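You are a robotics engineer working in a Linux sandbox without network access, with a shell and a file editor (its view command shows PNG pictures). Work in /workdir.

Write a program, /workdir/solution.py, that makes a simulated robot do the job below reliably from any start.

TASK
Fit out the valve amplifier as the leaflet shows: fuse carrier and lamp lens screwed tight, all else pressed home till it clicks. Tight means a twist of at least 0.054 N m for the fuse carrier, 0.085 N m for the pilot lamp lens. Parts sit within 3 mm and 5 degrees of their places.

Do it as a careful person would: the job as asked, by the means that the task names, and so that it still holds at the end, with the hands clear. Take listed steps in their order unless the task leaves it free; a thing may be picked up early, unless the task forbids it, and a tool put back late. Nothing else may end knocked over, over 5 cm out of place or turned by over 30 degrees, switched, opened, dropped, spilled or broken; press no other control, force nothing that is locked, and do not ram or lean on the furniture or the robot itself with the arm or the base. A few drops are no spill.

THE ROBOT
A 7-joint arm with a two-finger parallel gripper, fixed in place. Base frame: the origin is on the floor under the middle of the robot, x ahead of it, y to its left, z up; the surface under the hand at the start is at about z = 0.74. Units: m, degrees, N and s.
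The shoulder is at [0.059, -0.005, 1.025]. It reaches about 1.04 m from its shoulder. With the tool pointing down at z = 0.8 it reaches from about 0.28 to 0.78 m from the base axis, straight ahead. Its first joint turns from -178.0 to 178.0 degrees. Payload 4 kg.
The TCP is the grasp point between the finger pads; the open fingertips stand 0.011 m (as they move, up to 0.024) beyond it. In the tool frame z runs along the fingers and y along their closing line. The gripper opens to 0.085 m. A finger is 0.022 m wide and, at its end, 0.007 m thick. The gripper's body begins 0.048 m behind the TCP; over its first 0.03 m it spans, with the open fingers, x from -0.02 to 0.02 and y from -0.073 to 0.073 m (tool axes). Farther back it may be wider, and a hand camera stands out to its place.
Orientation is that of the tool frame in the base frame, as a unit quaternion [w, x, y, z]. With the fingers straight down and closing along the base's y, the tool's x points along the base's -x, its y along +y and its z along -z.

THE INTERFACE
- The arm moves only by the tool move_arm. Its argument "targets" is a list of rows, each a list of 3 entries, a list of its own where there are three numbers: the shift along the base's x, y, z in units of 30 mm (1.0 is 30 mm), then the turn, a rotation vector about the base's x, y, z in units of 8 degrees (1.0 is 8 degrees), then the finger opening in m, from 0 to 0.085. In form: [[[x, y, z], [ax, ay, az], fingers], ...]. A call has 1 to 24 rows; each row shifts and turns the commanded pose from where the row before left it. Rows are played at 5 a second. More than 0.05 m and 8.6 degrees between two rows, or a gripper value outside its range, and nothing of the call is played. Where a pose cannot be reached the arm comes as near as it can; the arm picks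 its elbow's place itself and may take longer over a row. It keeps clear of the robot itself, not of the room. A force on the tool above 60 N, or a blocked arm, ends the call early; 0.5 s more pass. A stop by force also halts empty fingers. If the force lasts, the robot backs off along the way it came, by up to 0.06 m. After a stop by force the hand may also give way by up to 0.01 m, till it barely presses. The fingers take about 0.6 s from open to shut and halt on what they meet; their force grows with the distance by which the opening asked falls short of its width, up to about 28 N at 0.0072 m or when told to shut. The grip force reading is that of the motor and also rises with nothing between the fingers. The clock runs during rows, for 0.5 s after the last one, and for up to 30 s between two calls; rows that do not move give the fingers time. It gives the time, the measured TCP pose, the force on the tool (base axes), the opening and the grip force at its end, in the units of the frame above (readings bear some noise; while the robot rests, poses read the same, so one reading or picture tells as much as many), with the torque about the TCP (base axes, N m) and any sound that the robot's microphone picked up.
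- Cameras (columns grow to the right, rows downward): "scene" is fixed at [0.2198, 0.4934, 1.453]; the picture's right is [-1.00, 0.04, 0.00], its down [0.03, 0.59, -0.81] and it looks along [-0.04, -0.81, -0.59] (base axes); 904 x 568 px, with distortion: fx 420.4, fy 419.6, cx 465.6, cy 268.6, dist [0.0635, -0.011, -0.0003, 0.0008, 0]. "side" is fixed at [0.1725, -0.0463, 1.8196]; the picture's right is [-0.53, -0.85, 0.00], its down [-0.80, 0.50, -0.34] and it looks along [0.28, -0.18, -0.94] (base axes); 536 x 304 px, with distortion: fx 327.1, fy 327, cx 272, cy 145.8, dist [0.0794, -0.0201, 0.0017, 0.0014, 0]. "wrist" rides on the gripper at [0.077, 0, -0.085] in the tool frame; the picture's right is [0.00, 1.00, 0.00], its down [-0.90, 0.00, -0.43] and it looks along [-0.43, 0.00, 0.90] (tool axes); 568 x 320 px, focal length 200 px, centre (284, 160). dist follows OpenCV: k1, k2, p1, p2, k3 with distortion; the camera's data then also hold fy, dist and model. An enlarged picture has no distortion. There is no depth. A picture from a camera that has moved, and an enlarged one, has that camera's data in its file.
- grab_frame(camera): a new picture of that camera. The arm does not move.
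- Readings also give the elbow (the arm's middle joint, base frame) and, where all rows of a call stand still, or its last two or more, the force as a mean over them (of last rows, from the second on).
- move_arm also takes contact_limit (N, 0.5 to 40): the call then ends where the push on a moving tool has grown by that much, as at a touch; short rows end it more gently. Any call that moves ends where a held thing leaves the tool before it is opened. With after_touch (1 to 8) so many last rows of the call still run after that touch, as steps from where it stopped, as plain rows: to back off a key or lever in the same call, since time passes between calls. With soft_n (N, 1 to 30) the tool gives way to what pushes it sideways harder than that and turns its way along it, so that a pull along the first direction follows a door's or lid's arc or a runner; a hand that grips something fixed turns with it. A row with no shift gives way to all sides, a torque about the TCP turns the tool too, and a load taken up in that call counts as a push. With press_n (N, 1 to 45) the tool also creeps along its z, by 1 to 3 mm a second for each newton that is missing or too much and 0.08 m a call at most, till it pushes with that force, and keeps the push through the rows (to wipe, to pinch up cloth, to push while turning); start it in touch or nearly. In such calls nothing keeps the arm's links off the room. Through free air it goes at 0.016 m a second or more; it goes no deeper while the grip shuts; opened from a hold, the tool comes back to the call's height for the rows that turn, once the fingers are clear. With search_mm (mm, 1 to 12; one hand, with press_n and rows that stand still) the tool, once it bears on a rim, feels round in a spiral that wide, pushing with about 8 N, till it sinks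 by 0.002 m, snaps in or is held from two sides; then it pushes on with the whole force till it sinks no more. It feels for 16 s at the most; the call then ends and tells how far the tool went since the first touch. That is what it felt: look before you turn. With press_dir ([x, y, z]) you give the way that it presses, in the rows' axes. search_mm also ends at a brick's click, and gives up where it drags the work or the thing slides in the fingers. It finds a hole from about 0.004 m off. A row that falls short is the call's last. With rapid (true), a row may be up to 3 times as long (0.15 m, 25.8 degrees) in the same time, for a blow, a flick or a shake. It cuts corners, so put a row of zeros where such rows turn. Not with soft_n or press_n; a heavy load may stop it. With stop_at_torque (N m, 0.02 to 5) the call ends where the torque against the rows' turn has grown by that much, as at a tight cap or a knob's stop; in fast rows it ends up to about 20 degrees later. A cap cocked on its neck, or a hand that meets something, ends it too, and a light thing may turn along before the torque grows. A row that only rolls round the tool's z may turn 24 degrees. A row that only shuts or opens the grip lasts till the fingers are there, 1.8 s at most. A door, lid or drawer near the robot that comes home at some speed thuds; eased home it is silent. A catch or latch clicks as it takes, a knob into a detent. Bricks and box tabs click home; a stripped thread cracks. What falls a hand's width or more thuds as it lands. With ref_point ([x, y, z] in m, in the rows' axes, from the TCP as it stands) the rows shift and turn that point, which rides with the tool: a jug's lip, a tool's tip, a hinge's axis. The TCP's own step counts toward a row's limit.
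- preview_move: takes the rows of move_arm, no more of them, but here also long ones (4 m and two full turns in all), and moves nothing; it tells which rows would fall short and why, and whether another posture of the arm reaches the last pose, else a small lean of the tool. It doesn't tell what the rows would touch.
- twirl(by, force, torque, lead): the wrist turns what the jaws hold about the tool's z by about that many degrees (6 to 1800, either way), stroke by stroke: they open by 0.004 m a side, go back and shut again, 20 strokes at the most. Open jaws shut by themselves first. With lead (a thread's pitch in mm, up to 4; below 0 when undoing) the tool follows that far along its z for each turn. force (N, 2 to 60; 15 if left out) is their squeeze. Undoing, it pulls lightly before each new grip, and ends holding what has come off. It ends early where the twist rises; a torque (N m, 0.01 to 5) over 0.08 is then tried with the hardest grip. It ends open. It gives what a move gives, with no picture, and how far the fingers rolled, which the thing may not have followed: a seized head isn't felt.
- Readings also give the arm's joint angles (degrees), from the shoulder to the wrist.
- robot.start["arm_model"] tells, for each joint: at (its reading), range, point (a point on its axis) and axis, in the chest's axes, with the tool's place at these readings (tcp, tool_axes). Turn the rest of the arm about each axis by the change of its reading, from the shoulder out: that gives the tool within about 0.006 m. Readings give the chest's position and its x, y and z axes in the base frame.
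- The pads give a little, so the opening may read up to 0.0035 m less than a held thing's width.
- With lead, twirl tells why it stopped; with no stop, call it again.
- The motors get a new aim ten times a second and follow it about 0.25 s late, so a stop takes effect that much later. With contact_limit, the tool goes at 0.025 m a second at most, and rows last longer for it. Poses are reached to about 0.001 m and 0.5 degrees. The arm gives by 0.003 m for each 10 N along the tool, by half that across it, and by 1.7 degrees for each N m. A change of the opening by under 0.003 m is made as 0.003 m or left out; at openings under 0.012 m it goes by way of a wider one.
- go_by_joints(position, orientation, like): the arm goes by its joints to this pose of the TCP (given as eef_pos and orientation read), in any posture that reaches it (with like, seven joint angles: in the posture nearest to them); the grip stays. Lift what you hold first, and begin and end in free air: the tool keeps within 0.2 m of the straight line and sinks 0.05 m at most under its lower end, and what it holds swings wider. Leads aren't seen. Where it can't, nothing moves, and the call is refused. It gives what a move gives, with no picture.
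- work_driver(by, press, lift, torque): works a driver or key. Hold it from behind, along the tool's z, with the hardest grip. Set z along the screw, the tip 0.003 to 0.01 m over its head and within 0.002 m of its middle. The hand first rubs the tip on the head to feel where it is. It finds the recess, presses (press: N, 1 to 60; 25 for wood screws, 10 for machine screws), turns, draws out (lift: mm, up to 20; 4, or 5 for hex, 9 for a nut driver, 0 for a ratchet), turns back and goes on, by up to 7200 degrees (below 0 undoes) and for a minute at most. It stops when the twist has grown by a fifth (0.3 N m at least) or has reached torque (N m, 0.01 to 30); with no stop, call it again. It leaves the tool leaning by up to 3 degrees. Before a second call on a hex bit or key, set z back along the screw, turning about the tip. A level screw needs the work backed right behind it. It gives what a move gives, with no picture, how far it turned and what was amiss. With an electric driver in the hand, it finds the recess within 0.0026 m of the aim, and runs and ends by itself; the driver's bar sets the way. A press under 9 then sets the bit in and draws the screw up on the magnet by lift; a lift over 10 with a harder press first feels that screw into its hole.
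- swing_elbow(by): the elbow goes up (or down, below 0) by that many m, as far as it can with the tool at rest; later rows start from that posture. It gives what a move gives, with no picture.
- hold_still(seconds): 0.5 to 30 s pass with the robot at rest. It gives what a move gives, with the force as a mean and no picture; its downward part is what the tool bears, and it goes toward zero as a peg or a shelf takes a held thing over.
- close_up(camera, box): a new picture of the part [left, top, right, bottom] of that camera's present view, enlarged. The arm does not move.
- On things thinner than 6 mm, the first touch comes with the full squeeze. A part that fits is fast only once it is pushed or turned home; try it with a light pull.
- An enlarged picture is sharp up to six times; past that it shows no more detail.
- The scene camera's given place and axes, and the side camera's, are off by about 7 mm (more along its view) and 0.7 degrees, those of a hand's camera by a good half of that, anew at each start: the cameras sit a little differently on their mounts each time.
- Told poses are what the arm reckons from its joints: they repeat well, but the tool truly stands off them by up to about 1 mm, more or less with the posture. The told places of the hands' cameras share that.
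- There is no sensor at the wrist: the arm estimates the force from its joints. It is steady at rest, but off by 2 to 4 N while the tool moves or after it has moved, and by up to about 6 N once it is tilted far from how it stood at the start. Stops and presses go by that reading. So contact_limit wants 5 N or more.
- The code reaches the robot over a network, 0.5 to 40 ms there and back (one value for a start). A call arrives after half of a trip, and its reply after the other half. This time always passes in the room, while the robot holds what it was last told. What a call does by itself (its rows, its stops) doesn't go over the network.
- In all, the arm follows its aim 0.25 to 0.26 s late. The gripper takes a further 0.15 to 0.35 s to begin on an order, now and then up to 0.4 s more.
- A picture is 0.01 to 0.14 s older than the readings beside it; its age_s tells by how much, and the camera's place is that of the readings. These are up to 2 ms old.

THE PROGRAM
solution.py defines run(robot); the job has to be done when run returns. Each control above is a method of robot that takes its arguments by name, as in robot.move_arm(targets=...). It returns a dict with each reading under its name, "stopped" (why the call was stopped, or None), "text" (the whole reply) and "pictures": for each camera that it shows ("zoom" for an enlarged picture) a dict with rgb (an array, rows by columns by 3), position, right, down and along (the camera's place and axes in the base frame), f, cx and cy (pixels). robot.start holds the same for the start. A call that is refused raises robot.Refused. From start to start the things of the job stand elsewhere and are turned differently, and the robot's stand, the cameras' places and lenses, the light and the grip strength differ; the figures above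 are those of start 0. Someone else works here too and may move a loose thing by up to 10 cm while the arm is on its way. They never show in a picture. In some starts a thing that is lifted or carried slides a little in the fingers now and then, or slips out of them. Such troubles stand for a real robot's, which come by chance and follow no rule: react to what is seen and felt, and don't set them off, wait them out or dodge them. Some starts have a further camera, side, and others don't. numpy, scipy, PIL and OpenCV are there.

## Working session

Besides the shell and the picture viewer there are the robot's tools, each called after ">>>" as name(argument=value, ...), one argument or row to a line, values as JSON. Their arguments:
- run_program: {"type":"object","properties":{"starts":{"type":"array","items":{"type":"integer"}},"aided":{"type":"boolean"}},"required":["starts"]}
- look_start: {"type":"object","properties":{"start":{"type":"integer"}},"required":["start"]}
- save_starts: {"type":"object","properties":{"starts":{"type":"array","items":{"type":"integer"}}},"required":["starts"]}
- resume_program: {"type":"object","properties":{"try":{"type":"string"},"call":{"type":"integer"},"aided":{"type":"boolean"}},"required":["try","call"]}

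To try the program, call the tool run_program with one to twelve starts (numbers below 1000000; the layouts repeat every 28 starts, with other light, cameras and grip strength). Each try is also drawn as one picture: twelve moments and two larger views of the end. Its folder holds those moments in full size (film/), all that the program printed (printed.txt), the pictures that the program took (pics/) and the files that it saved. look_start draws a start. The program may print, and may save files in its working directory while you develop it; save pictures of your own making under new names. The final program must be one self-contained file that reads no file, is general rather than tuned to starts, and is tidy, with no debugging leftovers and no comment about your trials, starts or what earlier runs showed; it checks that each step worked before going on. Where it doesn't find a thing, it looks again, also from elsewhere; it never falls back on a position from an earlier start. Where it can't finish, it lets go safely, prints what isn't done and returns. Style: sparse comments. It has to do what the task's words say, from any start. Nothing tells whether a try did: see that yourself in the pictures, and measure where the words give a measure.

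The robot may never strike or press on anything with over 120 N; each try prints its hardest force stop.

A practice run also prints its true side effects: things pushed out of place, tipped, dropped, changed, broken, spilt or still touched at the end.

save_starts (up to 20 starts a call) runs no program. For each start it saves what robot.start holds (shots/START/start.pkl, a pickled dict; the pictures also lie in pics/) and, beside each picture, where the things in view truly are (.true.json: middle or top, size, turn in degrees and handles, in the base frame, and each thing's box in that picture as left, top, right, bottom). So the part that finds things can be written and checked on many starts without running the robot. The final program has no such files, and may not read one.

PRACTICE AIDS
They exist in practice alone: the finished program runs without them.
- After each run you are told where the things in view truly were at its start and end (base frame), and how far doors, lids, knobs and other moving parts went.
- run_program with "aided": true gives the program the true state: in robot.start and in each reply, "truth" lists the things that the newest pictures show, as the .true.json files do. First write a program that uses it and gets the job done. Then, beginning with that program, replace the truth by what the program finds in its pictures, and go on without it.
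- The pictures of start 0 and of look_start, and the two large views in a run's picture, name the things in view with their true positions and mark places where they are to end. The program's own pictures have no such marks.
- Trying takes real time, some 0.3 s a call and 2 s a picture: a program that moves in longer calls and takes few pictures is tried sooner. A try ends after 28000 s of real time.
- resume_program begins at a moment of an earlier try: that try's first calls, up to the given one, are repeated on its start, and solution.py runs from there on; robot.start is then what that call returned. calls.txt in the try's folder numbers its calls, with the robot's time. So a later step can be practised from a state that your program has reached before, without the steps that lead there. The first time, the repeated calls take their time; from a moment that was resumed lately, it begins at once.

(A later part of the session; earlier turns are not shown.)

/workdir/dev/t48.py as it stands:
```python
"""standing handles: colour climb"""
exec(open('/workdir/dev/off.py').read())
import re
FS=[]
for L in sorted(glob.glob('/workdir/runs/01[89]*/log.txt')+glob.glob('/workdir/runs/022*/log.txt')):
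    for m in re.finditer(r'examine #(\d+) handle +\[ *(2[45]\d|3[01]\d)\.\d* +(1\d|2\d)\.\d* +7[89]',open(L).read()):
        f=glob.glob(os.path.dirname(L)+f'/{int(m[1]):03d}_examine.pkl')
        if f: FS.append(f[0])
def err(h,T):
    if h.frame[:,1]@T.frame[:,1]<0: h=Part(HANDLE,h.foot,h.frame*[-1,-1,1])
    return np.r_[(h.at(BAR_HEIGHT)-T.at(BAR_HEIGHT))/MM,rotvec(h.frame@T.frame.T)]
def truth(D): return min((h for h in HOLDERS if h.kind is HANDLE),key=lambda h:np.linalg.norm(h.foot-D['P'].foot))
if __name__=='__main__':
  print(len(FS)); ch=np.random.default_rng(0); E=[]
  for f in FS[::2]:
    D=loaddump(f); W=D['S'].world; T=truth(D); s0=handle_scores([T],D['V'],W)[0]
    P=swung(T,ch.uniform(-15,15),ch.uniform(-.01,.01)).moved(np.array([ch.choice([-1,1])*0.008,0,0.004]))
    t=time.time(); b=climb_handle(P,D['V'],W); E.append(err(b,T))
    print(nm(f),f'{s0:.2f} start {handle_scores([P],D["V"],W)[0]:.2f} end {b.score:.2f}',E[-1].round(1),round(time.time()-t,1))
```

```bash
cd /workdir; cat src/h_survey.py src/j_scout.py
```

```text
# ---------------------------------------------------------------- finding the parts

SURVEY = ((0.36, 0.03, ((180, 35), (-90, 5), (-70, 45))),  # x, y and the (azimuth, tilt) to look from
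          (0.33, -0.19, ((0, 35), (90, 25), (180, 40), (-90, 35))),
          (0.0, -0.21, ((0, 30), (-90, 30), (180, 30))),
          (-0.33, -0.19, ((0, 40), (90, 25), (-90, 35), (180, 35))),
          (-0.40, 0.05, ((-100, 45), (-60, 5), (0, 40))),
          (-0.19, 0.04, ((0, 0), (-90, 30))),
          (0.08, 0.03, ((0, 0),)))
CELL = 0.003
LEAST_SCORE = 0.18
FIELD_LOW, FIELD_CELLS = np.array([-0.64, -0.41, TABLE + 0.002]), (440, 235, 50)
DIRECTIONS = np.vstack([slant(np.arange(count) * 360 / count, np.full(count, tilt)) for tilt, count in
                        ((0, 1), (22, 8), (45, 12), (68, 18), (90, 30), (112, 18), (135, 10), (180, 1))])


def carve(views, world, known):
    """Cells that look loose from all sides, and their mean maps."""
    nx, ny, nz = FIELD_CELLS
    votes, counts = np.zeros((2, nz, ny, nx), np.uint16)
    for view in views:
        h, w = view.room.shape
        fall = view.rays(np.stack(np.meshgrid(np.arange(w), np.arange(h)), -1))[..., 2]
        lowest = np.where((view.room > 0) & (fall < 0), (view.at[2] + fall * view.room - FIELD_LOW[2]) / CELL, 255)
        image = np.dstack([view.maps[..., 0] * 255, lowest.clip(0, 255)]).astype(np.uint8)
        lens = np.array([[view.focal[0], 0, view.centre[0]], [0, view.focal[1], view.centre[1]], [0, 0, 1]])
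        for k in range(nz):
            plane = lens @ view.axes.T @ np.c_[CELL * EX, CELL * EY, FIELD_LOW + k * CELL * UP - view.at]
            loose, floor = cv2.split(cv2.warpPerspective(image, plane, (nx, ny), borderValue=(0, 255),
                                                         flags=cv2.INTER_NEAREST | cv2.WARP_INVERSE_MAP))
            seen = (floor <= k) & (plane[2, 0] * np.arange(nx) + plane[2, 1] * np.arange(ny)[:, None] > -plane[2, 2])
            votes[k] += loose * seen
            counts[k] += seen
    cells = np.argwhere((counts >= 2) & (votes > 165 * counts))[:, ::-1]
    points = FIELD_LOW + CELL * cells
    cells = cells[(world.distance(points, reach=0.005, loose=False) > MM) & (distance_to(known, points) > 0.003)]
    points = FIELD_LOW + CELL * cells
    maps, count = np.zeros((len(cells), 4)), np.full((len(cells), 1), 0.3)
    for view in views:
        pixels, depth = view.project(points), (points - view.at) @ view.axes[:, 2]
        seen = np.flatnonzero(view.inside(pixels) & (depth > 0))
        column, row = np.round(pixels[seen]).astype(int).T
        shown = view.room[row, column] > depth[seen]
        maps[seen[shown]] += view.maps[row, column][shown]
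        count[seen[shown]] += 1
    return cells, maps / count


def spread_out(middle, axis, scores, apart, count):
    """The best poses that differ in place or direction."""
    order, chosen = np.argsort(-scores), []
    while len(order) and len(chosen) < count:
        i = order[0]
        chosen.append(i)
        order = order[(np.linalg.norm(middle[order] - middle[i], axis=1) > apart) | (axis[order] @ axis[i] < 0.85)]
    return middle[chosen], axis[chosen]


def rough_poses(kind, cells, maps, world):
    """Poses whose axis runs through cells of the right colours: any way round, and standing."""
    volume = np.zeros(FIELD_CELLS, np.int32)
    volume[tuple(cells.T)] = np.arange(1, len(cells) + 1)
    heights = np.linspace(max(kind.peg * 0.6, 0.003), kind.length - 0.003, 7)
    finish = np.array([FINISHES[kind.finishes[i - 1]] for i in np.searchsorted(kind.heights, heights)])
    value = np.vstack([np.zeros(4), maps]) @ finish[:, 1:5].T + finish[:, 0]
    anchor = 6 if kind is SHIELD else 5
    seeds = cells[(value[1:, anchor] > 0.1) & (cells.sum(1) % 2 == 0)]
    seeds = seeds[::len(seeds) // 12000 + 1]
    if not len(seeds):
        return
    scores = 0
    for k, height in enumerate(heights):
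        at = seeds[:, None] + np.round(DIRECTIONS * (height - heights[anchor]) / CELL).astype(int)
        scores = scores + value[volume.ravel()[np.ravel_multi_index(at.T, FIELD_CELLS, mode="clip").T], k]
    for best in (np.argpartition(-scores, 3, 1)[:, :3], np.zeros((len(seeds), 1), int)):
        axis = DIRECTIONS[best].reshape(-1, 3)
        middle = np.repeat(FIELD_LOW + CELL * seeds, best.shape[1], 0) + axis * (kind.length / 2 - heights[anchor])
        merit = np.take_along_axis(scores, best, 1).ravel()
        order = np.argsort(-merit)
        order = order[np.unique(np.c_[middle // 0.005, axis // 0.5][order], axis=0, return_index=True)[1]]
        order = order[np.argsort(-merit[order])[:5000]]
        middle, axis, merit = middle[order], axis[order], merit[order]
        hover, _, sink = rest_gaps(kind, middle, axis, world, spacing=kind.length / 2)
        if best.shape[1] == 1:
            merit[hover + sink > 0.003] -= 100
        middle, axis = spread_out(middle, axis, merit - 0.4 * (hover + 2 * sink) / MM, 0.006, 220 * best.shape[1])
        yield np.vstack([middle, middle]), np.vstack([axis, -axis])


def candidates(kind, cells, maps, views, world, count):
    """Likely poses of a kind of part."""
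    score = resting_score(kind, views, world)
    pools = [spread_out(middle, axis, score(middle, axis), 0.012, 8 + 5 * count)
             for middle, axis in rough_poses(kind, cells, maps, world)]
    if pools:
        pools = [spread_out(*climb(score, *map(np.vstack, zip(*pools)), 0.003, 12, 5, tries=14), 0.012, 6 + 4 * count)]
    pools += [(hole[None] + UP * (kind.length / 2 + rise), UP[None])
              for hole, play in holes_for(kind) for rise in np.arange(0, play + MM, 0.006)]
    if not pools:
        return []
    return [Part.about(kind, *pose) for pose in zip(*climb(score, *map(np.vstack, zip(*pools)), 0.002, 8, 8))]


def handle_scores(handles, views, world):
    """How well handles at these poses agree with the colours seen, and rest on the bench.

    Legs mirror what they stand on, so they count the less the more upright they are.
    """
    foot, frame = np.array([handle.foot for handle in handles]), np.array([handle.frame for handle in handles])
    top, leg = foot + BAR_HEIGHT * frame[..., 2], foot + (HANDLE.peg + LEG.length / 2) * frame[..., 2]
    bar = region_score(BAR, top, frame[..., 1], views)
    legs = sum(region_score(LEG, leg + y * frame[..., 1], frame[..., 2], views) for y in (-LEG_SPREAD, LEG_SPREAD)) / 2
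    skin = upright(HANDLE, 0, 0, 0).skin(0.02)
    gaps = world.distance(foot[:, None] + skin @ np.swapaxes(frame, 1, 2), reach=0.01, loose=False)
    misfit = np.maximum(gaps.min(1), -gaps[:, skin[:, 2] > HANDLE.peg].min(1)).clip(0)
    return bar + np.interp(frame[:, 2, 2], (0.5, 0.9), (0.6, 0)) * (legs - bar) - 20 * misfit


def handle_homes():
    return [part for part in HOLDERS + [seat.home for seat in SEATS] if part.kind is HANDLE]


def climb_handle(handle, views, world):
    """The pose near this one that agrees best with the colours seen: in its holes, if that does nearly as well."""
    chance = np.random.default_rng(0)
    homes = [home for home in handle_homes() if np.linalg.norm(home.middle - handle.middle) < 0.025]
    for scale in np.geomspace(1, 0.15, 20):
        moves = scale * chance.normal(size=(20, 2, 3)) * (chance.random((20, 2, 3)) < 0.4)
        options = [handle] + [handle.moved(0.007 * shift, 0.15 * spin) for shift, spin in moves]
        scores = handle_scores(options, views, world)
        handle = replace(options[scores.argmax()], score=scores.max())
    homes = [replace(home, score=handle_scores([home], views, world)[0]) for home in homes]
    return next((home for home in homes if home.score > handle.score - 0.12), handle)


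def find_legs(handle, views, world, others):
    """Swings an upright handle about its bar and along it, till its legs lie on the edges seen."""
    top, bar = handle.at(BAR_HEIGHT), handle.frame[:, 1]
    options = [snap_to_edges(handle.carried(top + along * bar - r @ top, r), views, [bar], [], 4, others)
               for r in turn(bar, np.arange(-30, 31, 2)) for along in (-0.008, 0, 0.008)]
    return options[np.argmax(handle_scores(options, views, world) + [4 * option.score for option in options])]


def handle_candidates(cells, maps, views, world):
    """Handles in their holes, and handles with their bar on a steel rod that is seen somewhere."""
    handles, astray = handle_homes(), []
    for bar in candidates(BAR, cells, maps, views, world, 2):
        for up, along in itertools.product(heading(np.arange(0, 360, 10)) @ bar.frame.T, (-0.012, 0, 0.012)):
            foot = bar.middle + along * bar.axis - BAR_HEIGHT * up
            if bar.score > LEAST_SCORE and up[2] > -0.7:
                astray.append(Part(HANDLE, foot, np.c_[np.cross(bar.axis, up), bar.axis, up]))
    if astray:
        scores = handle_scores(astray, views, world)
        handles += [astray[i] for i in np.argsort(-scores)[:8] if scores[i] > 0.5 * LEAST_SCORE]
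    return [climb_handle(handle, views, world) for handle in handles]


def overlap(a, b):
    """How deep two parts lie in each other."""
    balls = []
    for part in (a, b):
        rows = []
        for piece in part.pieces():
            length = piece.kind.length
            h = np.linspace(0.12, 0.88, 9) * length
            rows.append(np.c_[piece.at(h), np.minimum(piece.kind.radius_at(h), np.minimum(h, length - h))])
        balls.append(np.vstack(rows))
    a, b = balls[0][:, None], balls[1]
    return (a[..., 3] + b[:, 3] - np.linalg.norm(a[..., :3] - b[:, :3], axis=-1)).max()


def best_set(options, wanted):
    """The choice of parts, clear of each other, that explains the most."""
    options = [part for part in options if part.score > LEAST_SCORE and part.kind in wanted]
    if not options:
        return []
    kinds = set(wanted)
    rules = [[part.kind is kind for part in options] for kind in kinds]
    for a, b in itertools.combinations(options, 2):
        if np.linalg.norm(a.middle - b.middle) < 0.1 and overlap(a, b) > 0.005:
            rules.append([part in (a, b) for part in options])
    limits = [wanted.count(kind) for kind in kinds] + [1] * (len(rules) - len(kinds))
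    sizes = [sum(piece.kind.length * piece.kind.radius for piece in part.pieces()) ** 0.5 / MM for part in options]
    gains = [(part.score - 0.8 * LEAST_SCORE) * size for part, size in zip(options, sizes)]
    choice = milp(-np.array(gains), integrality=1, bounds=(0, 1), constraints=(np.array(rules, float), 0, limits),
                  options={"time_limit": 60})
    return [part for part, taken in zip(options, choice.x) if taken > 0.5]


def cloth_heaps(cells):
    """Cylinders that fill the rags lying on the table."""
    ground = np.zeros(FIELD_CELLS[:2], bool)
    ground[tuple(cells[cells[:, 2] == 1, :2].T)] = True
    inward = ndimage.distance_transform_edt(ndimage.binary_closing(np.pad(ground, 3, "edge"), iterations=3))[3:-3, 3:-3]
    spots = np.argwhere(inward[::8, ::8] >= 5) * 8
    return [(FIELD_LOW + CELL * np.r_[spot, 0], UP, min(0.01 + 1.2 * CELL * inward[tuple(spot)], 0.07), 0.016)
            for spot in spots]


def find_parts(views, world, wanted, known):
    """The wanted parts that the views show, and the heaps of cloth."""
    cells, maps = carve(views, world, known)
    cloth = maps[:, 0] - maps[:, 1:].sum(1) > 0.6
    free = np.flatnonzero(~cloth)
    options = handle_candidates(cells[free], maps[free], views, world) if HANDLE in wanted else []
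    found = best_set([part for part in options if part.axis[2] > 0.9], wanted)
    for kinds in ((RECTIFIER, POWER, SHIELD), (SMALL, LENS), (FUSE, BULB, CREAM_KNOB, BLACK_KNOB)):
        sure = [part for part in found if part.score > 0.35 and (part.kind.radius > 0.012 or part.axis[2] > 0.9)]
        left = free[distance_to(sure, FIELD_LOW + CELL * cells[free]) > 0.003]
        options += [part for kind in kinds if kind in wanted
                    for part in candidates(kind, cells[left], maps[left], views, world, wanted.count(kind))]
        options = [part for part in options if all(overlap(part, other) < 0.005 for other in known
                                                   if (part.kind, other.kind) not in ((LENS, BULB), (SHIELD, SMALL)))]
        found = best_set(options, wanted)
    return found, cloth_heaps(cells[cloth])


# ---------------------------------------------------------------- keeping track of the parts


def grounded(part):
    """Raises a part that seems to be sunk in the table or the board."""
    lowest = min(part.skin(), key=lambda point: point[2])
    on_board = lowest[2] > BOARD - 0.005 and (np.abs(lowest[:2]) < box(BLOCKS["board"])[1][:2]).all()
    return part.moved(max((BOARD if on_board else TABLE) - lowest[2], 0) * UP)


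class Scout:
    """Finds the loose parts and measures how they lie."""

    def __init__(self, eyes):
        self.eyes, self.arm, self.world = eyes, eyes.arm, eyes.mover.world
        self.cast, self.doubted, self.swing = None, None, 0
        self.lettering = None

    def change_sides(self):
        """Later looks are from other sides than the last ones."""
        self.swing = {0: 25, 25: -25, -25: 0}[self.swing]

    def follow_chassis(self):
        """Notices, by its lettering, how far the chassis has been nudged since the first such look."""
        eyes, step = self.eyes, 0.00025
        if not eyes.mover.travel(*eyes.pose_for(LABELS.mean(0), 0.25, 90, 30, above=12), rest=2):
            return
        view = eyes.wrist(LABELS.mean(0), 0.15)
        self.lettering = self.lettering or [fine_marks(view, label, (0.016, 0.005), step) for label in LABELS]
        found = [peak(cv2.matchTemplate(fine_marks(view, label, (0.031, 0.020), step), pattern, cv2.TM_CCOEFF_NORMED))
                 for label, pattern in zip(LABELS, self.lettering)]
        shifts = np.array([np.r_[spot * step, 0] for spot, _ in found])
        if min(score for _, score in found) > 0.7 and abs(shifts[1, 0] - shifts[0, 0]) < MM:
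            r = turn(UP, bearing(np.diff(LABELS + shifts, axis=0)[0]))
            self.world.place_chassis((LABELS + shifts - LABELS @ r.T).mean(0), r)

    def survey(self, seats):
        """Looks the whole bench over for the parts of these seats."""
        world = self.world
        placed = [part for part in world.loose if any(stands_in(part, seat) for seat in seats)]
        wanted = [seat.home.kind for seat in seats if not any(stands_in(part, seat) for part in placed)]
        world.unseen = UNSEEN
        views = []
        for x, y, sides in SURVEY:
            for azimuth, tilt in sides:
                toward = slant(azimuth + self.swing, tilt)
                with contextlib.suppress(Unreachable):
                    views.append(self.eyes.go_and_see(np.array([x, y, 0.76]), toward, 0.33, 0.33))
        if len(views) < 8:
            raise Trouble("the bench cannot be looked over")
        self.cast = colour_cast(views[::4], world)
        views = [sort_pixels(view, world, self.cast) for view in views]
        found, world.heaps = find_parts(views, world, wanted, world.fitted + placed)
        world.loose, world.unseen = placed + found, []

    def look(self, part, toward=None):
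        span = max(0.07, 1.25 * np.hypot(part.kind.length, 2 * part.kind.radius))
        if toward is None:
            view = self.eyes.wrist(part.middle, span)
        else:
            view = self.eyes.go_and_see(part.middle, toward, 0.2, span, part)
        return sort_pixels(view, self.world, self.cast)

    def others(self, part):
        return [other for other in self.world.loose + self.world.fitted if other is not part]

    def guesses(self, part, views, rounds=2):
        """The poses near this one, one each way round, that agree best with the colours seen."""
        if part.kind is HANDLE:
            return [climb_handle(part, views, self.world)]
        score = resting_score(part.kind, views, self.world)
        for _ in range(rounds):
            shifts = np.array([0, 4, -4, 0, 4, -4 if part.kind is not FUSE else FUSE.peg / MM])
            middles = part.middle + shifts[:, None] * MM * part.axis
            poses = climb(score, middles, np.repeat([part.axis, -part.axis], 3, 0), 0.003, 8, 8)
            parts = [Part.about(part.kind, *pose) for pose in zip(*poses)]
            parts = [max(same, key=lambda option: option.score) for same in (parts[:3], parts[3:])]
            part = max(parts, key=lambda option: option.score)
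        return parts

    def refine(self, part, expected, views, others):
        """Sets a part on the edges seen, and square on the bench if it nearly stands."""
        chance, holes = np.random.default_rng(0), holes_for(part.kind)
        if part.kind is HANDLE and part.axis[2] > 0.8 and all(np.linalg.norm(part.foot - hole) > MM for hole, _ in holes):
            part = find_legs(part, views, self.world, others)
        starts = [part, expected] + [Part(part.kind, hole + rise * UP, part.frame if part.kind is HANDLE else np.eye(3))
                                     for hole, play in holes for rise in np.arange(0, play + MM, 0.003)]
        best = max((snap_to_edges(start, views, others=others) for start in starts
                    if np.linalg.norm(start.middle - part.middle) < 0.007 and start.axis @ part.axis > 0.9),
                   key=lambda option: option.score)
        for shift, spin in chance.normal(size=(16, 2, 3)):
            trial = snap_to_edges(best.moved(1.2 * MM * shift, 0.07 * spin), views, reach=3, others=others)
            best = max(best, trial, key=lambda option: option.score)
        plumb = UP * np.sign(best.axis[2])
        if angle_between(best.axis, plumb) > np.degrees(0.0032 / best.kind.length):
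            return best
        best = best.moved(np.zeros(3), np.cross(best.axis, plumb))
        return snap_to_edges(best, views, spins=[UP] * (best.kind is HANDLE), reach=1, others=others)

    def measure(self, part, views):
        """The part as the views show it, whichever end is up; None if it is not there."""
        guesses = self.guesses(part, views)
        for elsewhere in find_parts(views, self.world, [part.kind], self.others(part))[0]:
            if elsewhere.score > max(0.3, *(guess.score + 0.08 for guess in guesses)):
                guesses = self.guesses(elsewhere, views)
        best, test = max(guess.score for guess in guesses), END_TESTS.get(part.kind)
        if best < (0.3 if part.kind is FUSE else 0.5 * LEAST_SCORE):  # a knob looks like the fuse carrier's cap
            return None
        options = []
        for guess in guesses:
            if test or guess.score > best - 0.2:
                sharp = self.refine(guess, part, views, self.others(part))
                options.append((guess.score + 2 * sharp.score + (test(sharp, views) if test else 0), sharp))
        return grounded(max(options, key=lambda option: option[0])[1])

    def examine(self, part, again=True):
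        """Measures a loose part from close by."""
        side = self.swing + (bearing(part.axis) if abs(part.axis[2]) < 0.9 else 0)
        sides = (side, 45), (side + (90 if abs(side) > 90 else -90), 40), (side + 180, 45)
        seen = self.measure(part, [self.look(part, slant(*side)) for side in sides])
        if seen is None or seen.score < 0.09:
            raise Lost(f"a {part.kind.name} is not where it was")
        self.world.loose[self.world.loose.index(part)] = seen
        if again and (np.linalg.norm(seen.middle - part.middle) > 0.018 or abs(seen.axis @ part.axis) < 0.7):
            return self.examine(seen, again=False)
        return seen

    def confirm(self, part):
        """Makes sure, from where the hand is, that the part still lies as it was measured."""
        if self.doubted is not None and np.linalg.norm(self.doubted.middle - part.middle) < 0.002:
            return
        view = self.look(part)
        colours = max(guess.score for guess in self.guesses(part, [view], rounds=1))
        edges = snap_to_edges(part, [view], (EX, EY), [], reach=1.5, others=self.others(part)).score
        if colours < -0.2 or edges < max(0.45 * part.score, 0.08):
            self.doubted = part
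            raise Trouble(f"a {part.kind.name} seems to have been moved")
```

```bash
cd /workdir; cat dev/main.py dev/hooks.py; cat dev/off.py; cat dev/t49.py; cat dev/S; cat dev/ends.py
```

```text
exec(open('/workdir/dev/exp.py').read())
import json,os,traceback,builtins
from PIL import Image
CFG=json.load(open('/workdir/dev/cfg.json'))
LOG=open('log.txt','w'); T0=time.time()
KN={k.name:k for k in ALL}
def log(*a): builtins.print(*a,file=LOG,flush=True)
SAID={}
def print(*a):
    log('PRINT',*a); SAID[a[0]]=SAID.get(a[0],0)+1
    if SAID[a[0]]>=CFG.get('same',3) and not a[0].startswith('('): raise Abort('same')
class Spy:
    def __init__(s,robot): s.robot=robot; s.start=robot.start; s.n=0; s.w={}; s.truth=[]; s.F=None; s.Refused=robot.Refused; s.t=0
    def __getattr__(s,k):
        f=getattr(s.robot,k)
        def g(**a):
            t0=time.time(); r=f(**a); s.w[k]=s.w.get(k,0)+time.time()-t0; s.n+=1; s.t=r.get('time',s.t)
            if r.get('pictures'): s.truth=r.get('truth',[])
            skip=('time','eef_pos','orientation','force','ft_torque','width','grasp_force','joint angles','elbow','joints allow','chest','mean force')
            extra=[l for l in r['text'].split('\n') if not l.startswith(skip)]
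            if s.F and 'eef_pos' in r and k not in('close_up','grab_frame'):
                A=s.F.arm; p=(np.array(r['eef_pos'])-A.origin)@A.axes*1000
                log(f"    c{s.n} t{s.t:.0f} {k} {len(a.get('targets',[])) or ''} {({x:y for x,y in a.items() if x not in('targets','press_dir','like','position','orientation')}) or ''} p {p.round(1)} F {(np.array(r.get('mean force',r['force']))@A.axes).round(1)} w {r['width']*1000:.1f} J {np.round(r['joint angles']).astype(int).tolist()}",extra or '')
            elif any('heard' in l for l in extra): log('    c',s.n,k,extra)
            return r
        return g
def true_of(part):
    A=SPY.F.arm; T=[t for t in things(A,SPY.truth,TN[part.kind])]
    return min(T,key=lambda t:np.linalg.norm(t['c']-part.middle),default=None)
def vs(part,r=None):
    t=true_of(part)
    if t is None: return 'no truth'
    e=(part.middle-t['c'])*1000
    return f"err {(e if r is None else e@r).round(1)} tilt {angle_between(part.axis,UP):.1f}/{t['tilt']}"
NP=[0]
def pic(name,views,parts):
    NP[0]+=1
    if CFG.get('pics',1): Image.fromarray(np.hstack([overlay(v,parts) for v in views])).save(f'{NP[0]:03d}_{name}.jpg',quality=90)
    return NP[0]
def dump(name,views,**k):
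    if CFG.get('dump',1): pickle.dump(dict(k,cast=SPY.F.scout.cast,views=[dict({a:b for a,b in v.picture.items()},at=v.at,axes=v.axes,hand=v.hand,tag='') for v in views]),open(f'{NP[0]:03d}_{name}.pkl','wb'))
def ser(p): return (p.kind.name,p.foot,p.frame,p.score)
def des(t): return Part(KN[t[0]],*t[1:])
def gd(k): return f"tilt {k.grasp.tilt:3.0f} cam{'+' if k.grasp.r[2,0]>0 else '-'} w {k.grasp.width*1000:.0f} open {k.opening*1000:.0f} h {(k.grasp.p+tip_reach(k.grasp.width)*k.grasp.r[:,2])[2]*1000:.0f} lean {angle_between(k.r[:,2],-UP):3.0f} cost {k.cost:.1f}"
def hook(cls,name):
    def deco(g):
        f=getattr(cls,name); setattr(cls,name,lambda s,*a,**k:g(f,s,*a,**k))
    return deco
exec(open('/workdir/dev/hooks.py').read())
_locate=locate_bench
def locate_bench(arm,eyes):
    F=SPY.F; n=None
    if CFG.get('resume'):
        S=pickle.load(open(CFG['resume'],'rb')); eyes.mount=S['mount']; arm.reading=SPY.robot.start; arm.aim=arm.p,arm.r; arm.set_bench(*S['bench']); arm.opening=S['opening']
        W=F.world; W.loose=[des(t) for t in S['loose']]; W.heaps=S['heaps']; W.unseen=[]; F.scout.cast=S['cast']; F.stale=S['stale']; SPY.n=S['n']
        W.fitted=[s.home for i,s in enumerate(SEATS) if i not in S['open']]; F.open_seats=[SEATS[i] for i in S['open']]
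        CFG['seats']=[i for i in CFG.get('seats') or range(19) if i>=S['seat']]
        return
    if CFG.get('cached'):
        n=which(SPY)
        if n is not None and os.path.exists(f'/workdir/data/{n}/found.pkl'):
            o,yaw,eyes.mount=pickle.load(open(f'/workdir/dev/cal{n}.pkl','rb')); arm.set_bench(o,yaw)
            W=F.world; W.loose=[des(t) for t in pickle.load(open(f'/workdir/data/{n}/found.pkl','rb'))]; W.heaps=pickle.load(open(f'/workdir/data/{n}/heap.pkl','rb')); W.unseen=[]
            F.scout.cast=colour_cast(loadviews(f'/workdir/data/{n}/shots.pkl')[:20:4],W); F.stale=False
            arm.by_joints(np.array([0,-0.2,1.0]),hand_axes(90,0)); return
    _locate(arm,eyes); log('bench',arm.origin,arm.yaw,eyes.mount,'shoulder',arm.kin.shoulder)
@hook(Fitter,'__init__')
def _(f,s,robot): f(s,robot); SPY.F=s
@hook(Fitter,'attend')
def _(f,s,seat):
    i=SEATS.index(seat)
    if CFG.get('seats') and i not in CFG['seats']: return
    W=s.world; pickle.dump(dict(first=SPY.start,mount=s.eyes.mount,bench=(s.arm.origin,s.arm.yaw),opening=s.arm.opening,loose=[ser(p) for p in W.loose],heaps=W.heaps,cast=s.scout.cast,stale=s.stale,n=SPY.n,seat=i,open=[SEATS.index(x) for x in s.open_seats]),open(f'state{i}.pkl','wb'))
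    log(f'== seat {i} {seat.home.kind.name} {seat.label} call {SPY.n} sim {SPY.t:.0f} real {time.time()-T0:.0f}')
    return f(s,seat)
_run=run
def run(robot):
    global SPY
    SPY=Spy(robot)
    if CFG.get('resume'): SPY.start=pickle.load(open(CFG['resume'],'rb'))['first']
    try:
        if CFG.get('seats'):
            F=Fitter(SPY); F.work()
        else: _run(SPY)
    except Exception:
        log(traceback.format_exc()); builtins.print(traceback.format_exc()[-120:])
    builtins.print(len(SPY.F.open_seats),'open;',str(SAID)[:500])
    log(f'END sim {SPY.t:.0f} real {time.time()-T0:.0f} calls {SPY.n} cpu {time.process_time():.0f} wait {({k:round(v) for k,v in SPY.w.items()})}')
@hook(Scout,'survey')
def _(f,s,wanted):
    log('  survey'); seen=[]; g=s.eyes.go_and_see
    def spy(*a,**k): v=g(*a,**k); seen.append(v); return v
    s.eyes.go_and_see=spy
    try: f(s,wanted)
    finally: del s.eyes.go_and_see
    NP[0]+=1; dump('survey',seen,fitted=[ser(p) for p in s.world.fitted],wanted=[k.home.kind.name for k in wanted])
    log(f'  survey #{NP[0]} found {len(s.world.loose)}/{len(wanted)}'); [log('      ',desc(p)) for p in s.world.loose]
@hook(Scout,'examine')
def _(f,s,part,**kw):
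    try: b=f(s,part,**kw)
    except Trouble:
        k=pic('lost',s.views,[part]); dump('examine',s.views,part=ser(part),others=[ser(p) for p in s.others(part)]); log(f'  examine #{k} LOST',desc(part),vs(part)); raise
    k=pic('examine',s.views,[b]); t=true_of(b); dump('examine',s.views,part=ser(part),others=[ser(p) for p in s.others(b)],truth=t)
    log(f'  examine #{k}',desc(b),vs(b),'moved',((b.middle-part.middle)*1000).round(1),round(angle_between(b.axis,part.axis))); return b
@hook(Scout,'look')
def _(f,s,*a,**k): s.last=f(s,*a,**k); return s.last
@hook(Scout,'confirm')
def _(f,s,part):
    s.last=None
    try: return f(s,part)
    finally:
      if s.last is not None:
        g=max(s.guesses(part,[s.last],1),key=lambda g:g.score); e=snap_to_edges(part,[s.last],(EX,EY),[],others=s.others(part))
        k=pic('confirm',[s.last],[part]); dump('confirm',[s.last],part=ser(part),others=[ser(p) for p in s.others(part)],truth=true_of(part))
        log(f'  confirm #{k} region {g.score:.2f} off {((g.middle-part.middle)*1000).round(1)} edge {e.score:.2f} off {((e.middle-part.middle)*1000).round(1)}',vs(part))
@hook(Scout,'measure')
def _(f,s,part,views): s.views=views; return f(s,part,views)
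@hook(Hands,'take')
def _(f,s,part,pick): log('  take',gd(pick),'at',(pick.p*1000).round(1)); return f(s,part,pick)
@hook(Hands,'hover')
def _(f,s,*a):
    p,r=f(s,*a); log('  hover',(p*1000).round(1),'lean',round(angle_between(r[:,2],-UP)),'az',round(bearing(r[:,0])))
    if s.arm.load is not None:
        w=s.held; v=s.scout.look(w); k=pic('held',[v],[w]); dump('held',[v],part=ser(w),truth=true_of(w)); log(f'  held #{k} | before',vs(w),'|')
    return p,r
@hook(Hands,'put_down')
def _(f,s,*a): log('  put_down'); b=f(s,*a); log('  put at',desc(b)); return b
@hook(Fitter,'fit')
def _(f,s,seat,*a,**k):
    f(s,seat,*a,**k)
    v=s.scout.look(seat.home); k=pic('done',[v],[seat.home]); dump('done',[v],part=ser(seat.home),truth=true_of(seat.home)); log(f'  done #{k}',vs(seat.home))

@hook(Hands,'press_on')
def _(f,s,*a): print('(press_on)'); return f(s,*a)
@hook(Planner,'hindrance')
def _(f,s,*a): b=f(s,*a); log('  hindrance',b and desc(b)); return b
class Abort(Exception): pass
@hook(Fitter,'free_hand')
def _(f,s,*a):
    if time.time()-T0>CFG.get('limit',3000): raise Abort('time')
    return f(s,*a)
@hook(World,'place_chassis')
def _(f,s,p,r): log('  chassis',(p*1000).round(2),round(bearing(r[:,0]),3)); return f(s,p,r)
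@hook(Hands,'shove')
def _(f,s,part,x):
    log(f'  shove way {x.way.round(2)} len {x.length*1000:.0f} slack {x.slack*1000:.0f} z {x.r[:,2].round(2)} x {x.r[:,0].round(2)} p {(x.p*1000).round()}',desc(part)); print('(shove)')
    b=f(s,part,x); log('  shoved to',desc(b)); return b
exec(open('/workdir/dev/exp.py').read())
import os
from PIL import Image
KN={k.name:k for k in ALL}
def des(t): return Part(KN[t[0]],*t[1:])
def mkview(s):
    v=View.__new__(View); v.picture=s; v.rgb=s['rgb']; v.focal=np.array([s['f'],s.get('fy',s['f'])]); v.centre=np.array([s['cx'],s['cy']])-0.5
    v.dist=s.get('dist'); v.at=s['at']; v.axes=s['axes']; v.hand=s.get('hand'); return v
def loaddump(f):
    D=pickle.load(open(f,'rb')); W=World(); W.unseen=[]
    D['V']=[sort_pixels(mkview(s),W,D['cast']) for s in D['views']]
    S=Scout.__new__(Scout); S.world=W; S.cast=D['cast']; D['S']=S
    if 'part' in D: D['P']=des(D['part']); W.loose=[D['P']]+[des(t) for t in D.get('others',[])]
    return D
def dumps(pat,kind): return sorted(glob.glob(f'/workdir/runs/{pat}*/*_{kind}.pkl'))
def nm(f): return '/'.join(f.split('/')[-2:]).replace('_start','s').split('_')[0]
__name__='x'; exec(open('/workdir/dev/t48.py').read())
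def swung(handle, degrees, along=0.0):
    top, bar = handle.at(BAR_HEIGHT), handle.frame[:, 1]; r = turn(bar, degrees); return handle.carried(top + along * bar - r @ top, r)
HH=handle_homes; HF=holes_for; ch=np.random.default_rng(0)
for f in FS[int(sys.argv[1])::2]:
    D=loaddump(f); W=D['S'].world; T=truth(D); S=D['S']; P=D['P']
    handle_homes=HH; holes_for=HF
    a=S.measure(P,D['V'])
    handle_homes=lambda:[T.moved(UP)]; holes_for=lambda k:[]
    Q=W.loose[0]=swung(T,ch.uniform(-15,15),ch.uniform(-.01,.01)).moved(np.array([ch.choice([-1,1])*0.006,0,0.004])); t=time.time()
    b=S.measure(Q,D['V'])
    print(nm(f),f'home {a.score:.2f}',err(a,T).round(1),'  free',b and f'{b.score:.2f} {err(b,T).round(1)}',round(time.time()-t),flush=True)
#!/usr/bin/env python3
# summary of a batch: final errors, in-hand errors, sounds
import sys,glob,re
for d in sorted(glob.glob(f'/workdir/runs/{sys.argv[1]}*')):
    L=open(d+'/log.txt').read().split('\n'); out=[]; seat=''
    for l in L:
        if l.startswith('== seat'): seat=l.split()[2]
        m=re.search(r'done #(\d+) err \[(.*?)\] tilt [\d.]+/(\d+)',l)
        if m:
            e=[float(x) for x in m[2].split()]; n=sum(x*x for x in e)**.5
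            if n<30 and (n>1.8 or int(m[3])>2): out.append(f's{seat} done#{m[1]} {e} t{m[3]}')
        m=re.search(r'held #(\d+).*before err \[(.*?)\] tilt [\d.]+/(\d+)',l)
        if m:
            e=[float(x) for x in m[2].split()]; n=sum(x*x for x in e)**.5
            if n<30 and (n>2.5 or int(m[3])>3): out.append(f's{seat} held#{m[1]} {e} t{m[3]}')
        m=re.search(r"c(\d+) .*heard: ([^']*)",l)
        if m and m[2]!='snap': out.append(f's{seat} c{m[1]} {m[2]}')
    print(d.split('/')[-1],'search',sum('search_mm' in l for l in L),'put',sum('put at' in l for l in L),'|','; '.join(out))
import sys,glob,numpy as np
from PIL import Image,ImageDraw
out=Image.new('RGB',(1600,1050))
for i,d in enumerate(sorted(glob.glob(f'/workdir/runs/{sys.argv[1]}*'))):
    im=Image.open(sorted(glob.glob(d+'/film/*.png'))[-1]).convert('RGB'); a=np.array(im).astype(int)
    from scipy import ndimage
    m=(a[...,0]>1.7*a[...,1])&(a[...,0]>1.5*a[...,2])&(a[...,0]>60)&(abs(a[...,1]-a[...,2])<14)
    m=ndimage.uniform_filter(m.astype(float),70); y,x=np.unravel_index(m.argmax(),m.shape)
    c=im.crop((x-115,y-100,x+115,y+101)).resize((400,350),Image.LANCZOS); ImageDraw.Draw(c).text((4,4),d.split('_')[-1],fill=(0,255,255))
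    out.paste(c,(i%4*400,i//4*350))
out.save('/workdir/tmp/a.png')
```

```bash
cd /workdir; cat src/k_hands.py src/l_main.py
```

```text
# ---------------------------------------------------------------- handling a part

TOUCH, PROBE, MOST_PUSH = 6, 10, 36  # N
STIFFNESS = 1.5 / MM


def squared(load):
    """A part in the tool frame, as the shutting fingers centre it."""
    across = load.frame[:, 1] if load.kind is HANDLE else load.axis
    endwise = abs(across[1]) > 0.7
    load = load.moved(np.zeros(3), np.cross(across, unit(across * (EY if endwise else 1 - EY))))
    if load.kind is HANDLE:
        return load.moved(-load.at(BAR_HEIGHT)[1] * EY)
    y = EX if endwise else EY
    return replace(load, frame=np.c_[np.cross(y, load.axis), y, load.axis]).moved(-load.middle[1] * EY)


class Hands:
    """Takes parts up, puts them down, presses and screws them."""

    def __init__(self, scout, planner):
        self.scout, self.planner = scout, planner
        self.arm, self.world, self.mover = planner.arm, planner.world, planner.mover
        self.idle_force = np.zeros(3)
        self.source = None

    @property
    def held(self):
        return self.arm.load.carried(self.arm.p, self.arm.r)

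    @property
    def grasp(self):
        load = self.arm.load
        return Grasp(-load.foot @ load.frame, load.frame.T, round(self.arm.width, 4))

    def grip(self, part, pick):
        arm, name = self.arm, part.kind.name
        arm.fingers(pick.opening)
        self.planner.failed.append(pick)
        if not self.mover.travel(pick.start, pick.r, rest=2):
            raise Trouble(f"no way to the {name}")
        self.scout.confirm(part)
        arm.line(pick.p, pick.r, step=0.008, contact_limit=8, rest=0)
        if np.linalg.norm(arm.p - pick.p) > 0.003:
            arm.line(pick.start)
            raise Trouble(f"something is in the way of the {name}")
        arm.fingers(0)
        if abs(arm.width - pick.grasp.width) > 0.0035:
            arm.fingers(pick.opening)
            arm.line(pick.start)
            raise Lost(f"the fingers missed the {name}")
        self.planner.failed.pop()
        self.world.loose.remove(part)
        self.source, arm.load = pick, squared(pick.settled.seen_from(arm.p, arm.r))

    def take(self, part, pick):
        self.grip(part, pick)
        self.arm.line(self.arm.aim[0] + way_up(pick.settled), step=0.008)

    def shove(self, part, shove):
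        """Slides a part along the ground; gives it as it should lie then."""
        arm, name = self.arm, part.kind.name
        arm.fingers(0)
        self.planner.failed.append(shove)
        if not self.mover.travel(shove.p + 0.03 * UP, shove.r, rest=2):
            raise Trouble(f"no way to the {name}")
        arm.line(shove.p, shove.r, step=0.006, contact_limit=TOUCH, rest=0)
        if np.linalg.norm(arm.p - shove.p) < 0.003:
            arm.line(shove.p + (shove.slack + shove.length) * shove.way, shove.r, step=0.004, contact_limit=8)
        slid = max((arm.p - shove.p) @ shove.way - shove.slack, 0)
        arm.line(shove.p + slid * shove.way + (arm.p[2] - shove.p[2]) * UP, shove.r)
        moved = self.world.loose[self.world.loose.index(part)] = part.moved(slid * shove.way)
        if slid < shove.length / 2:
            raise Trouble(f"the {name} does not slide")
        self.planner.failed.pop()
        return moved

    def hover(self, grasp, target, lift, without=None):
        """Brings the hand to over the target; gives the tool's pose at the target."""
        arm = self.arm
        for _, p, r in self.planner.places(grasp, target, lift, without)[:8]:
            leaves = not grasp.width or self.planner.way_out(p, r, grasp.width + 2 * SIDE_GAP, target, 0) is not None
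            if leaves and self.mover.travel(p + lift, r, rest=2):
                self.idle_force, arm.snapped = arm.force, False
                return p, r
        raise Trouble(f"no way to the seat of the {target.kind.name}")

    def ease(self):
        """Takes the push off."""
        self.arm.line(self.arm.p + 0.5 * MM * UP, self.arm.r)

    def let_go(self):
        """Opens and draws back; gives the part as it was left."""
        arm, part = self.arm, self.held
        self.ease()
        arm.load = None
        for spare, least in ((0.014, LEAST_GAP), (0.009, LEAST_GAP), (2 * SIDE_GAP, LEAST_GAP), (2 * SIDE_GAP, -MM)):
            opening = min(arm.width + spare, FULL_OPEN)
            away = self.planner.way_out(arm.p, arm.r, opening, part, least)
            if away is not None:
                break
        self.world.loose.append(part)
        arm.fingers(opening)
        arm.play([STILL] * 2)
        arm.line(arm.p - 0.04 * arm.r[:, 2] if away is None else away, step=0.012)
        return part

    def lower(self, p, r):
        """Lets the load down at this pose of the tool, if there is a way to it."""
        if not self.mover.travel(p + 0.018 * UP, r):
            return None
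        self.arm.line(p - 0.008 * UP, r, step=0.004, contact_limit=TOUCH)
        return self.let_fall()

    def let_fall(self):
        """Lets go of a part that touches the ground; a slanting one then comes to lie."""
        part = self.let_go()
        slope = np.arcsin(part.axis[2].clip(-1, 1))
        if 0.15 < abs(slope) < 1.1:
            skin = part.skin()
            pivot = skin[skin[:, 2].argmin()]
            r = turn(np.cross(UP, part.axis), np.degrees(slope))
            part = part.carried(pivot - r @ pivot, r)
            part = self.world.loose[-1] = part.moved((max(pivot[2], TABLE) - part.skin()[:, 2].min()) * UP)
        return part

    def put_down(self):
        """Lays the load in the open; failing that, where it came from or right below the hand."""
        arm = self.arm
        for p, r in [*self.planner.lay_downs(self.grasp)[:12], (self.source.p, self.source.r)]:
            part = self.lower(p, r)
            if part:
                return part
        arm.line(arm.p + (TABLE - 0.005 - self.held.skin()[:, 2].min()) * UP, step=0.004, contact_limit=TOUCH)
        return self.let_fall()

    def push(self, p, most):
        """Pushes down step by step till it clicks, the force is that much or the tool is well past the point.

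        The arm yields sideways as it pushes; each step takes that back, so that it stays over the point.
        """
        arm = self.arm
        for _ in range(45):
            force = arm.force - self.idle_force
            if arm.snapped or arm.p[2] < p[2] - 0.003 or force[2] > most:
                break
            drift = (arm.p - p - force / STIFFNESS) * [1, 1, 0] * (force[2] > 2)
            arm.play([(-0.5 * drift.clip(-0.003, 0.003) - 2 * MM * UP, np.zeros(3)), STILL])

    def feel_round(self):
        """Feels round on a rim for the hole; tells whether the load seems to have found it."""
        arm, before = self.arm, self.arm.p[2]
        self.ease()
        ended = arm.play([STILL] * 4, press_n=PROBE, press_dir=(-UP).tolist(), search_mm=6)
        if not ended:  # only a stop brings the commanded pose back to the measured one
            arm.play([(-0.005 * UP, np.zeros(3))] * 6, contact_limit=TOUCH)
        return "bears again" in (ended or "") or arm.p[2] < before - 2.6 * MM

    def insert(self, seat):
        """Sets the load into its seat and, unless it is to be screwed, presses it home."""
        arm = self.arm
        p, r = self.hover(self.grasp, seat.home, way_down(seat))
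        mouth = p[2] + 0.6 * (seat.rim - seat.home.foot[2]) + 1.3 * MM
        arm.line(p - MM * UP, r, step=0.005, contact_limit=TOUCH, rest=0)
        touched, planned = arm.p[2], p
        self.push(p, PROBE)
        entered = arm.p[2] < max(touched - MM, mouth)
        for searched in (False, True):
            if entered and not seat.torque:
                self.push(p, MOST_PUSH)
            if arm.snapped:
                return arm.learn(planned)
            if arm.p[2] < (mouth if seat.torque else p[2] + 0.003):
                return
            if not searched:
                entered = self.feel_round()
                if seat.home.kind.length < 0.05:
                    p = np.r_[arm.p[:2], p[2]]
        self.ease()
        arm.line(np.r_[arm.p[:2], max(p[2], arm.p[2] - 0.005)] + way_down(seat), step=0.008)
        raise Trouble("it does not find its way in")

    def press_on(self, part, seat):
        """Presses a part that stands in its seat home with the shut fingertips."""
        arm, kind = self.arm, seat.home.kind
        arm.line(arm.p + 0.02 * UP)
        arm.fingers(0)
        top = BAR_HEIGHT + BAR.radius if kind is HANDLE else kind.length
        tip = Grasp(top * UP - tip_reach(0) * hand_axes(0, 4)[:, 2], hand_axes(0, 4), 0)
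        p, r = self.hover(tip, seat.home, (part.foot[2] - seat.home.foot[2] + 0.02) * UP, part)
        arm.line(p, r, step=0.005, contact_limit=TOUCH, rest=0)
        self.push(p, MOST_PUSH)
        home = arm.snapped or abs(arm.p[2] - p[2]) < 1.2 * MM
        self.ease()
        arm.line(p + 0.03 * UP, r)
        if not home:
            raise Trouble("it does not click home")

    def regrip(self, part):
        """Takes a part that stands in its seat from straight above."""
        upright = [grasp for grasp in grasps_of(part.kind) if grasp.tilt < 6]
        pick = self.planner.pick(part, upright, lambda grasps: np.zeros(len(grasps)))
        if pick is None:
            raise Trouble("no room to turn it")
        self.grip(part, pick)
        self.idle_force = self.arm.force

    def screw(self, seat):
        """Turns the load home till the wrist feels the torque."""
        arm, rolled = self.arm, 0
        self.push(arm.p - 2 * MM * UP, 4)
        for _ in range(3):
            reply = arm.call("twirl", by=900, force=25, torque=seat.torque, lead=1.0)
            arm.opening = arm.width
            rolled += abs(reply["fingers rolled"])
            if "rose to the torque" in reply["text"]:
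                break
        else:
            raise Trouble("it does not get tight")
        if rolled < 500 and self.held.foot[2] > seat.home.foot[2] + 1.5 * MM:
            arm.call("twirl", by=-rolled - 120, force=25, lead=-1.0)
            arm.fingers(0)
            raise Trouble("it sticks on its thread")


# ---------------------------------------------------------------- the job

ATTEMPTS = 9
FITS_OVER = {LENS: BULB, SHIELD: SMALL}
MISHAPS = Trouble, ValueError, IndexError  # the last two where pictures show too little to work from


class Fitter:
    def __init__(self, robot):
        self.arm, self.world = Arm(robot), World()
        self.mover = Mover(self.arm, self.world)
        self.eyes = Eyes(self.mover)
        self.scout, self.planner = Scout(self.eyes), Planner(self.mover)
        self.hands = Hands(self.scout, self.planner)
        self.open_seats = list(SEATS)
        self.stale = True

    def parts_for(self, seat):
        """The loose parts that suit the seat; for what is missing it looks again from elsewhere."""
        for surveys in itertools.count():
            parts = [part for part in self.world.loose if part.kind is seat.home.kind]
            if parts and not self.stale or surveys == 3:
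                return parts
            if surveys:
                self.scout.change_sides()
            self.scout.survey(self.open_seats)
            self.stale = not surveys and len(self.world.loose) < len(self.open_seats)

    def move_out(self, part, way):
        """Lays a part in the open, or slides it that way; gives it as it should lie then."""
        if way is None:
            raise Trouble(f"the {part.kind.name} is out of the hand's reach")
        if isinstance(way, Shove):
            return self.hands.shove(part, way)
        self.hands.take(part, way)
        return self.hands.put_down()

    def fetch(self, part, seat):
        """Gets a measured part into the hand, held so that it can go on its seat."""
        planner = self.planner
        for _ in range(6):
            pick = planner.pick_for(part, seat)
            if pick:
                return self.hands.take(part, pick)
            way = planner.way_to_move(part)
            other = None if way else planner.hindrance(part)
            if other:
                other = self.scout.examine(other)
                self.move_out(other, planner.way_to_move(other))
            else:
                part = self.move_out(part, way or planner.shove(part, forced=True))
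            part = self.scout.examine(part)
        raise Trouble(f"no grasp suits the {part.kind.name}")

    def choose(self, parts, seat):
        def cost(part):
            if stands_in(part, seat):
                return -1
            pick = self.planner.pick_for(part, seat)
            return pick.cost if pick else 100 - part.score
        return min(parts, key=cost) if len(parts) > 1 else parts[0]

    def fit(self, seat, parts, afresh):
        """Puts one of the parts on the seat; unless afresh, one that already stands in it is only made fast."""
        arm, hands = self.arm, self.hands
        part, clicked = self.scout.examine(self.choose(parts, seat)), False
        if afresh or not stands_in(part, seat):
            self.fetch(part, seat)
            hands.insert(seat)
            clicked = arm.snapped
            if not seat.torque or hands.grasp.tilt > 6:
                part = hands.let_go()
                if not clicked:
                    part = self.scout.examine(part)
                    if not stands_in(part, seat):
                        raise Trouble("it does not stand in its seat")
        if seat.torque:
            if arm.load is None:
                hands.regrip(part)
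            hands.screw(seat)
            part = hands.let_go()
        elif not clicked:
            hands.press_on(part, seat)
        self.world.loose.remove(part)
        self.world.fitted.append(seat.home)
        self.open_seats.remove(seat)

    def free_hand(self):
        if self.arm.load is not None:
            self.arm.play([STILL] * 2)
            seated = any(stands_in(self.hands.held, seat) for seat in self.open_seats)
            self.hands.let_go() if seated else self.hands.put_down()

    def attend(self, seat):
        if any(other.home.kind is FITS_OVER.get(seat.home.kind) and other.label == seat.label
               for other in self.open_seats):
            return
        self.planner.failed, self.scout.swing = [], 0
        for attempt in range(ATTEMPTS):
            try:
                self.free_hand()
                parts = self.parts_for(seat)
                if parts:
                    self.scout.follow_chassis()
                    self.fit(seat, parts, afresh=attempt % 3 == 2)
                return
            except MISHAPS as trouble:
                print(f"{seat.home.kind.name}, {seat.label}: {trouble}")
                self.scout.change_sides()
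                self.stale |= isinstance(trouble, Lost) or attempt % 3 == 2

    def withdraw(self):
        for _ in range(3):
            with contextlib.suppress(*MISHAPS):
                self.free_hand()
                if self.mover.travel(np.array([0, -0.2, 1.0]), hand_axes(90)):
                    return
        raise Trouble("the hand could not be drawn back")

    def work(self):
        locate_bench(self.arm, self.eyes)
        for seat in SEATS:
            self.attend(seat)
        self.withdraw()


def run(robot):
    fitter = Fitter(robot)
    try:
        fitter.work()
    except MISHAPS as trouble:
        print(trouble)
    for seat in fitter.open_seats:
        print(f"not done: {seat.home.kind.name}, {seat.label}")
```

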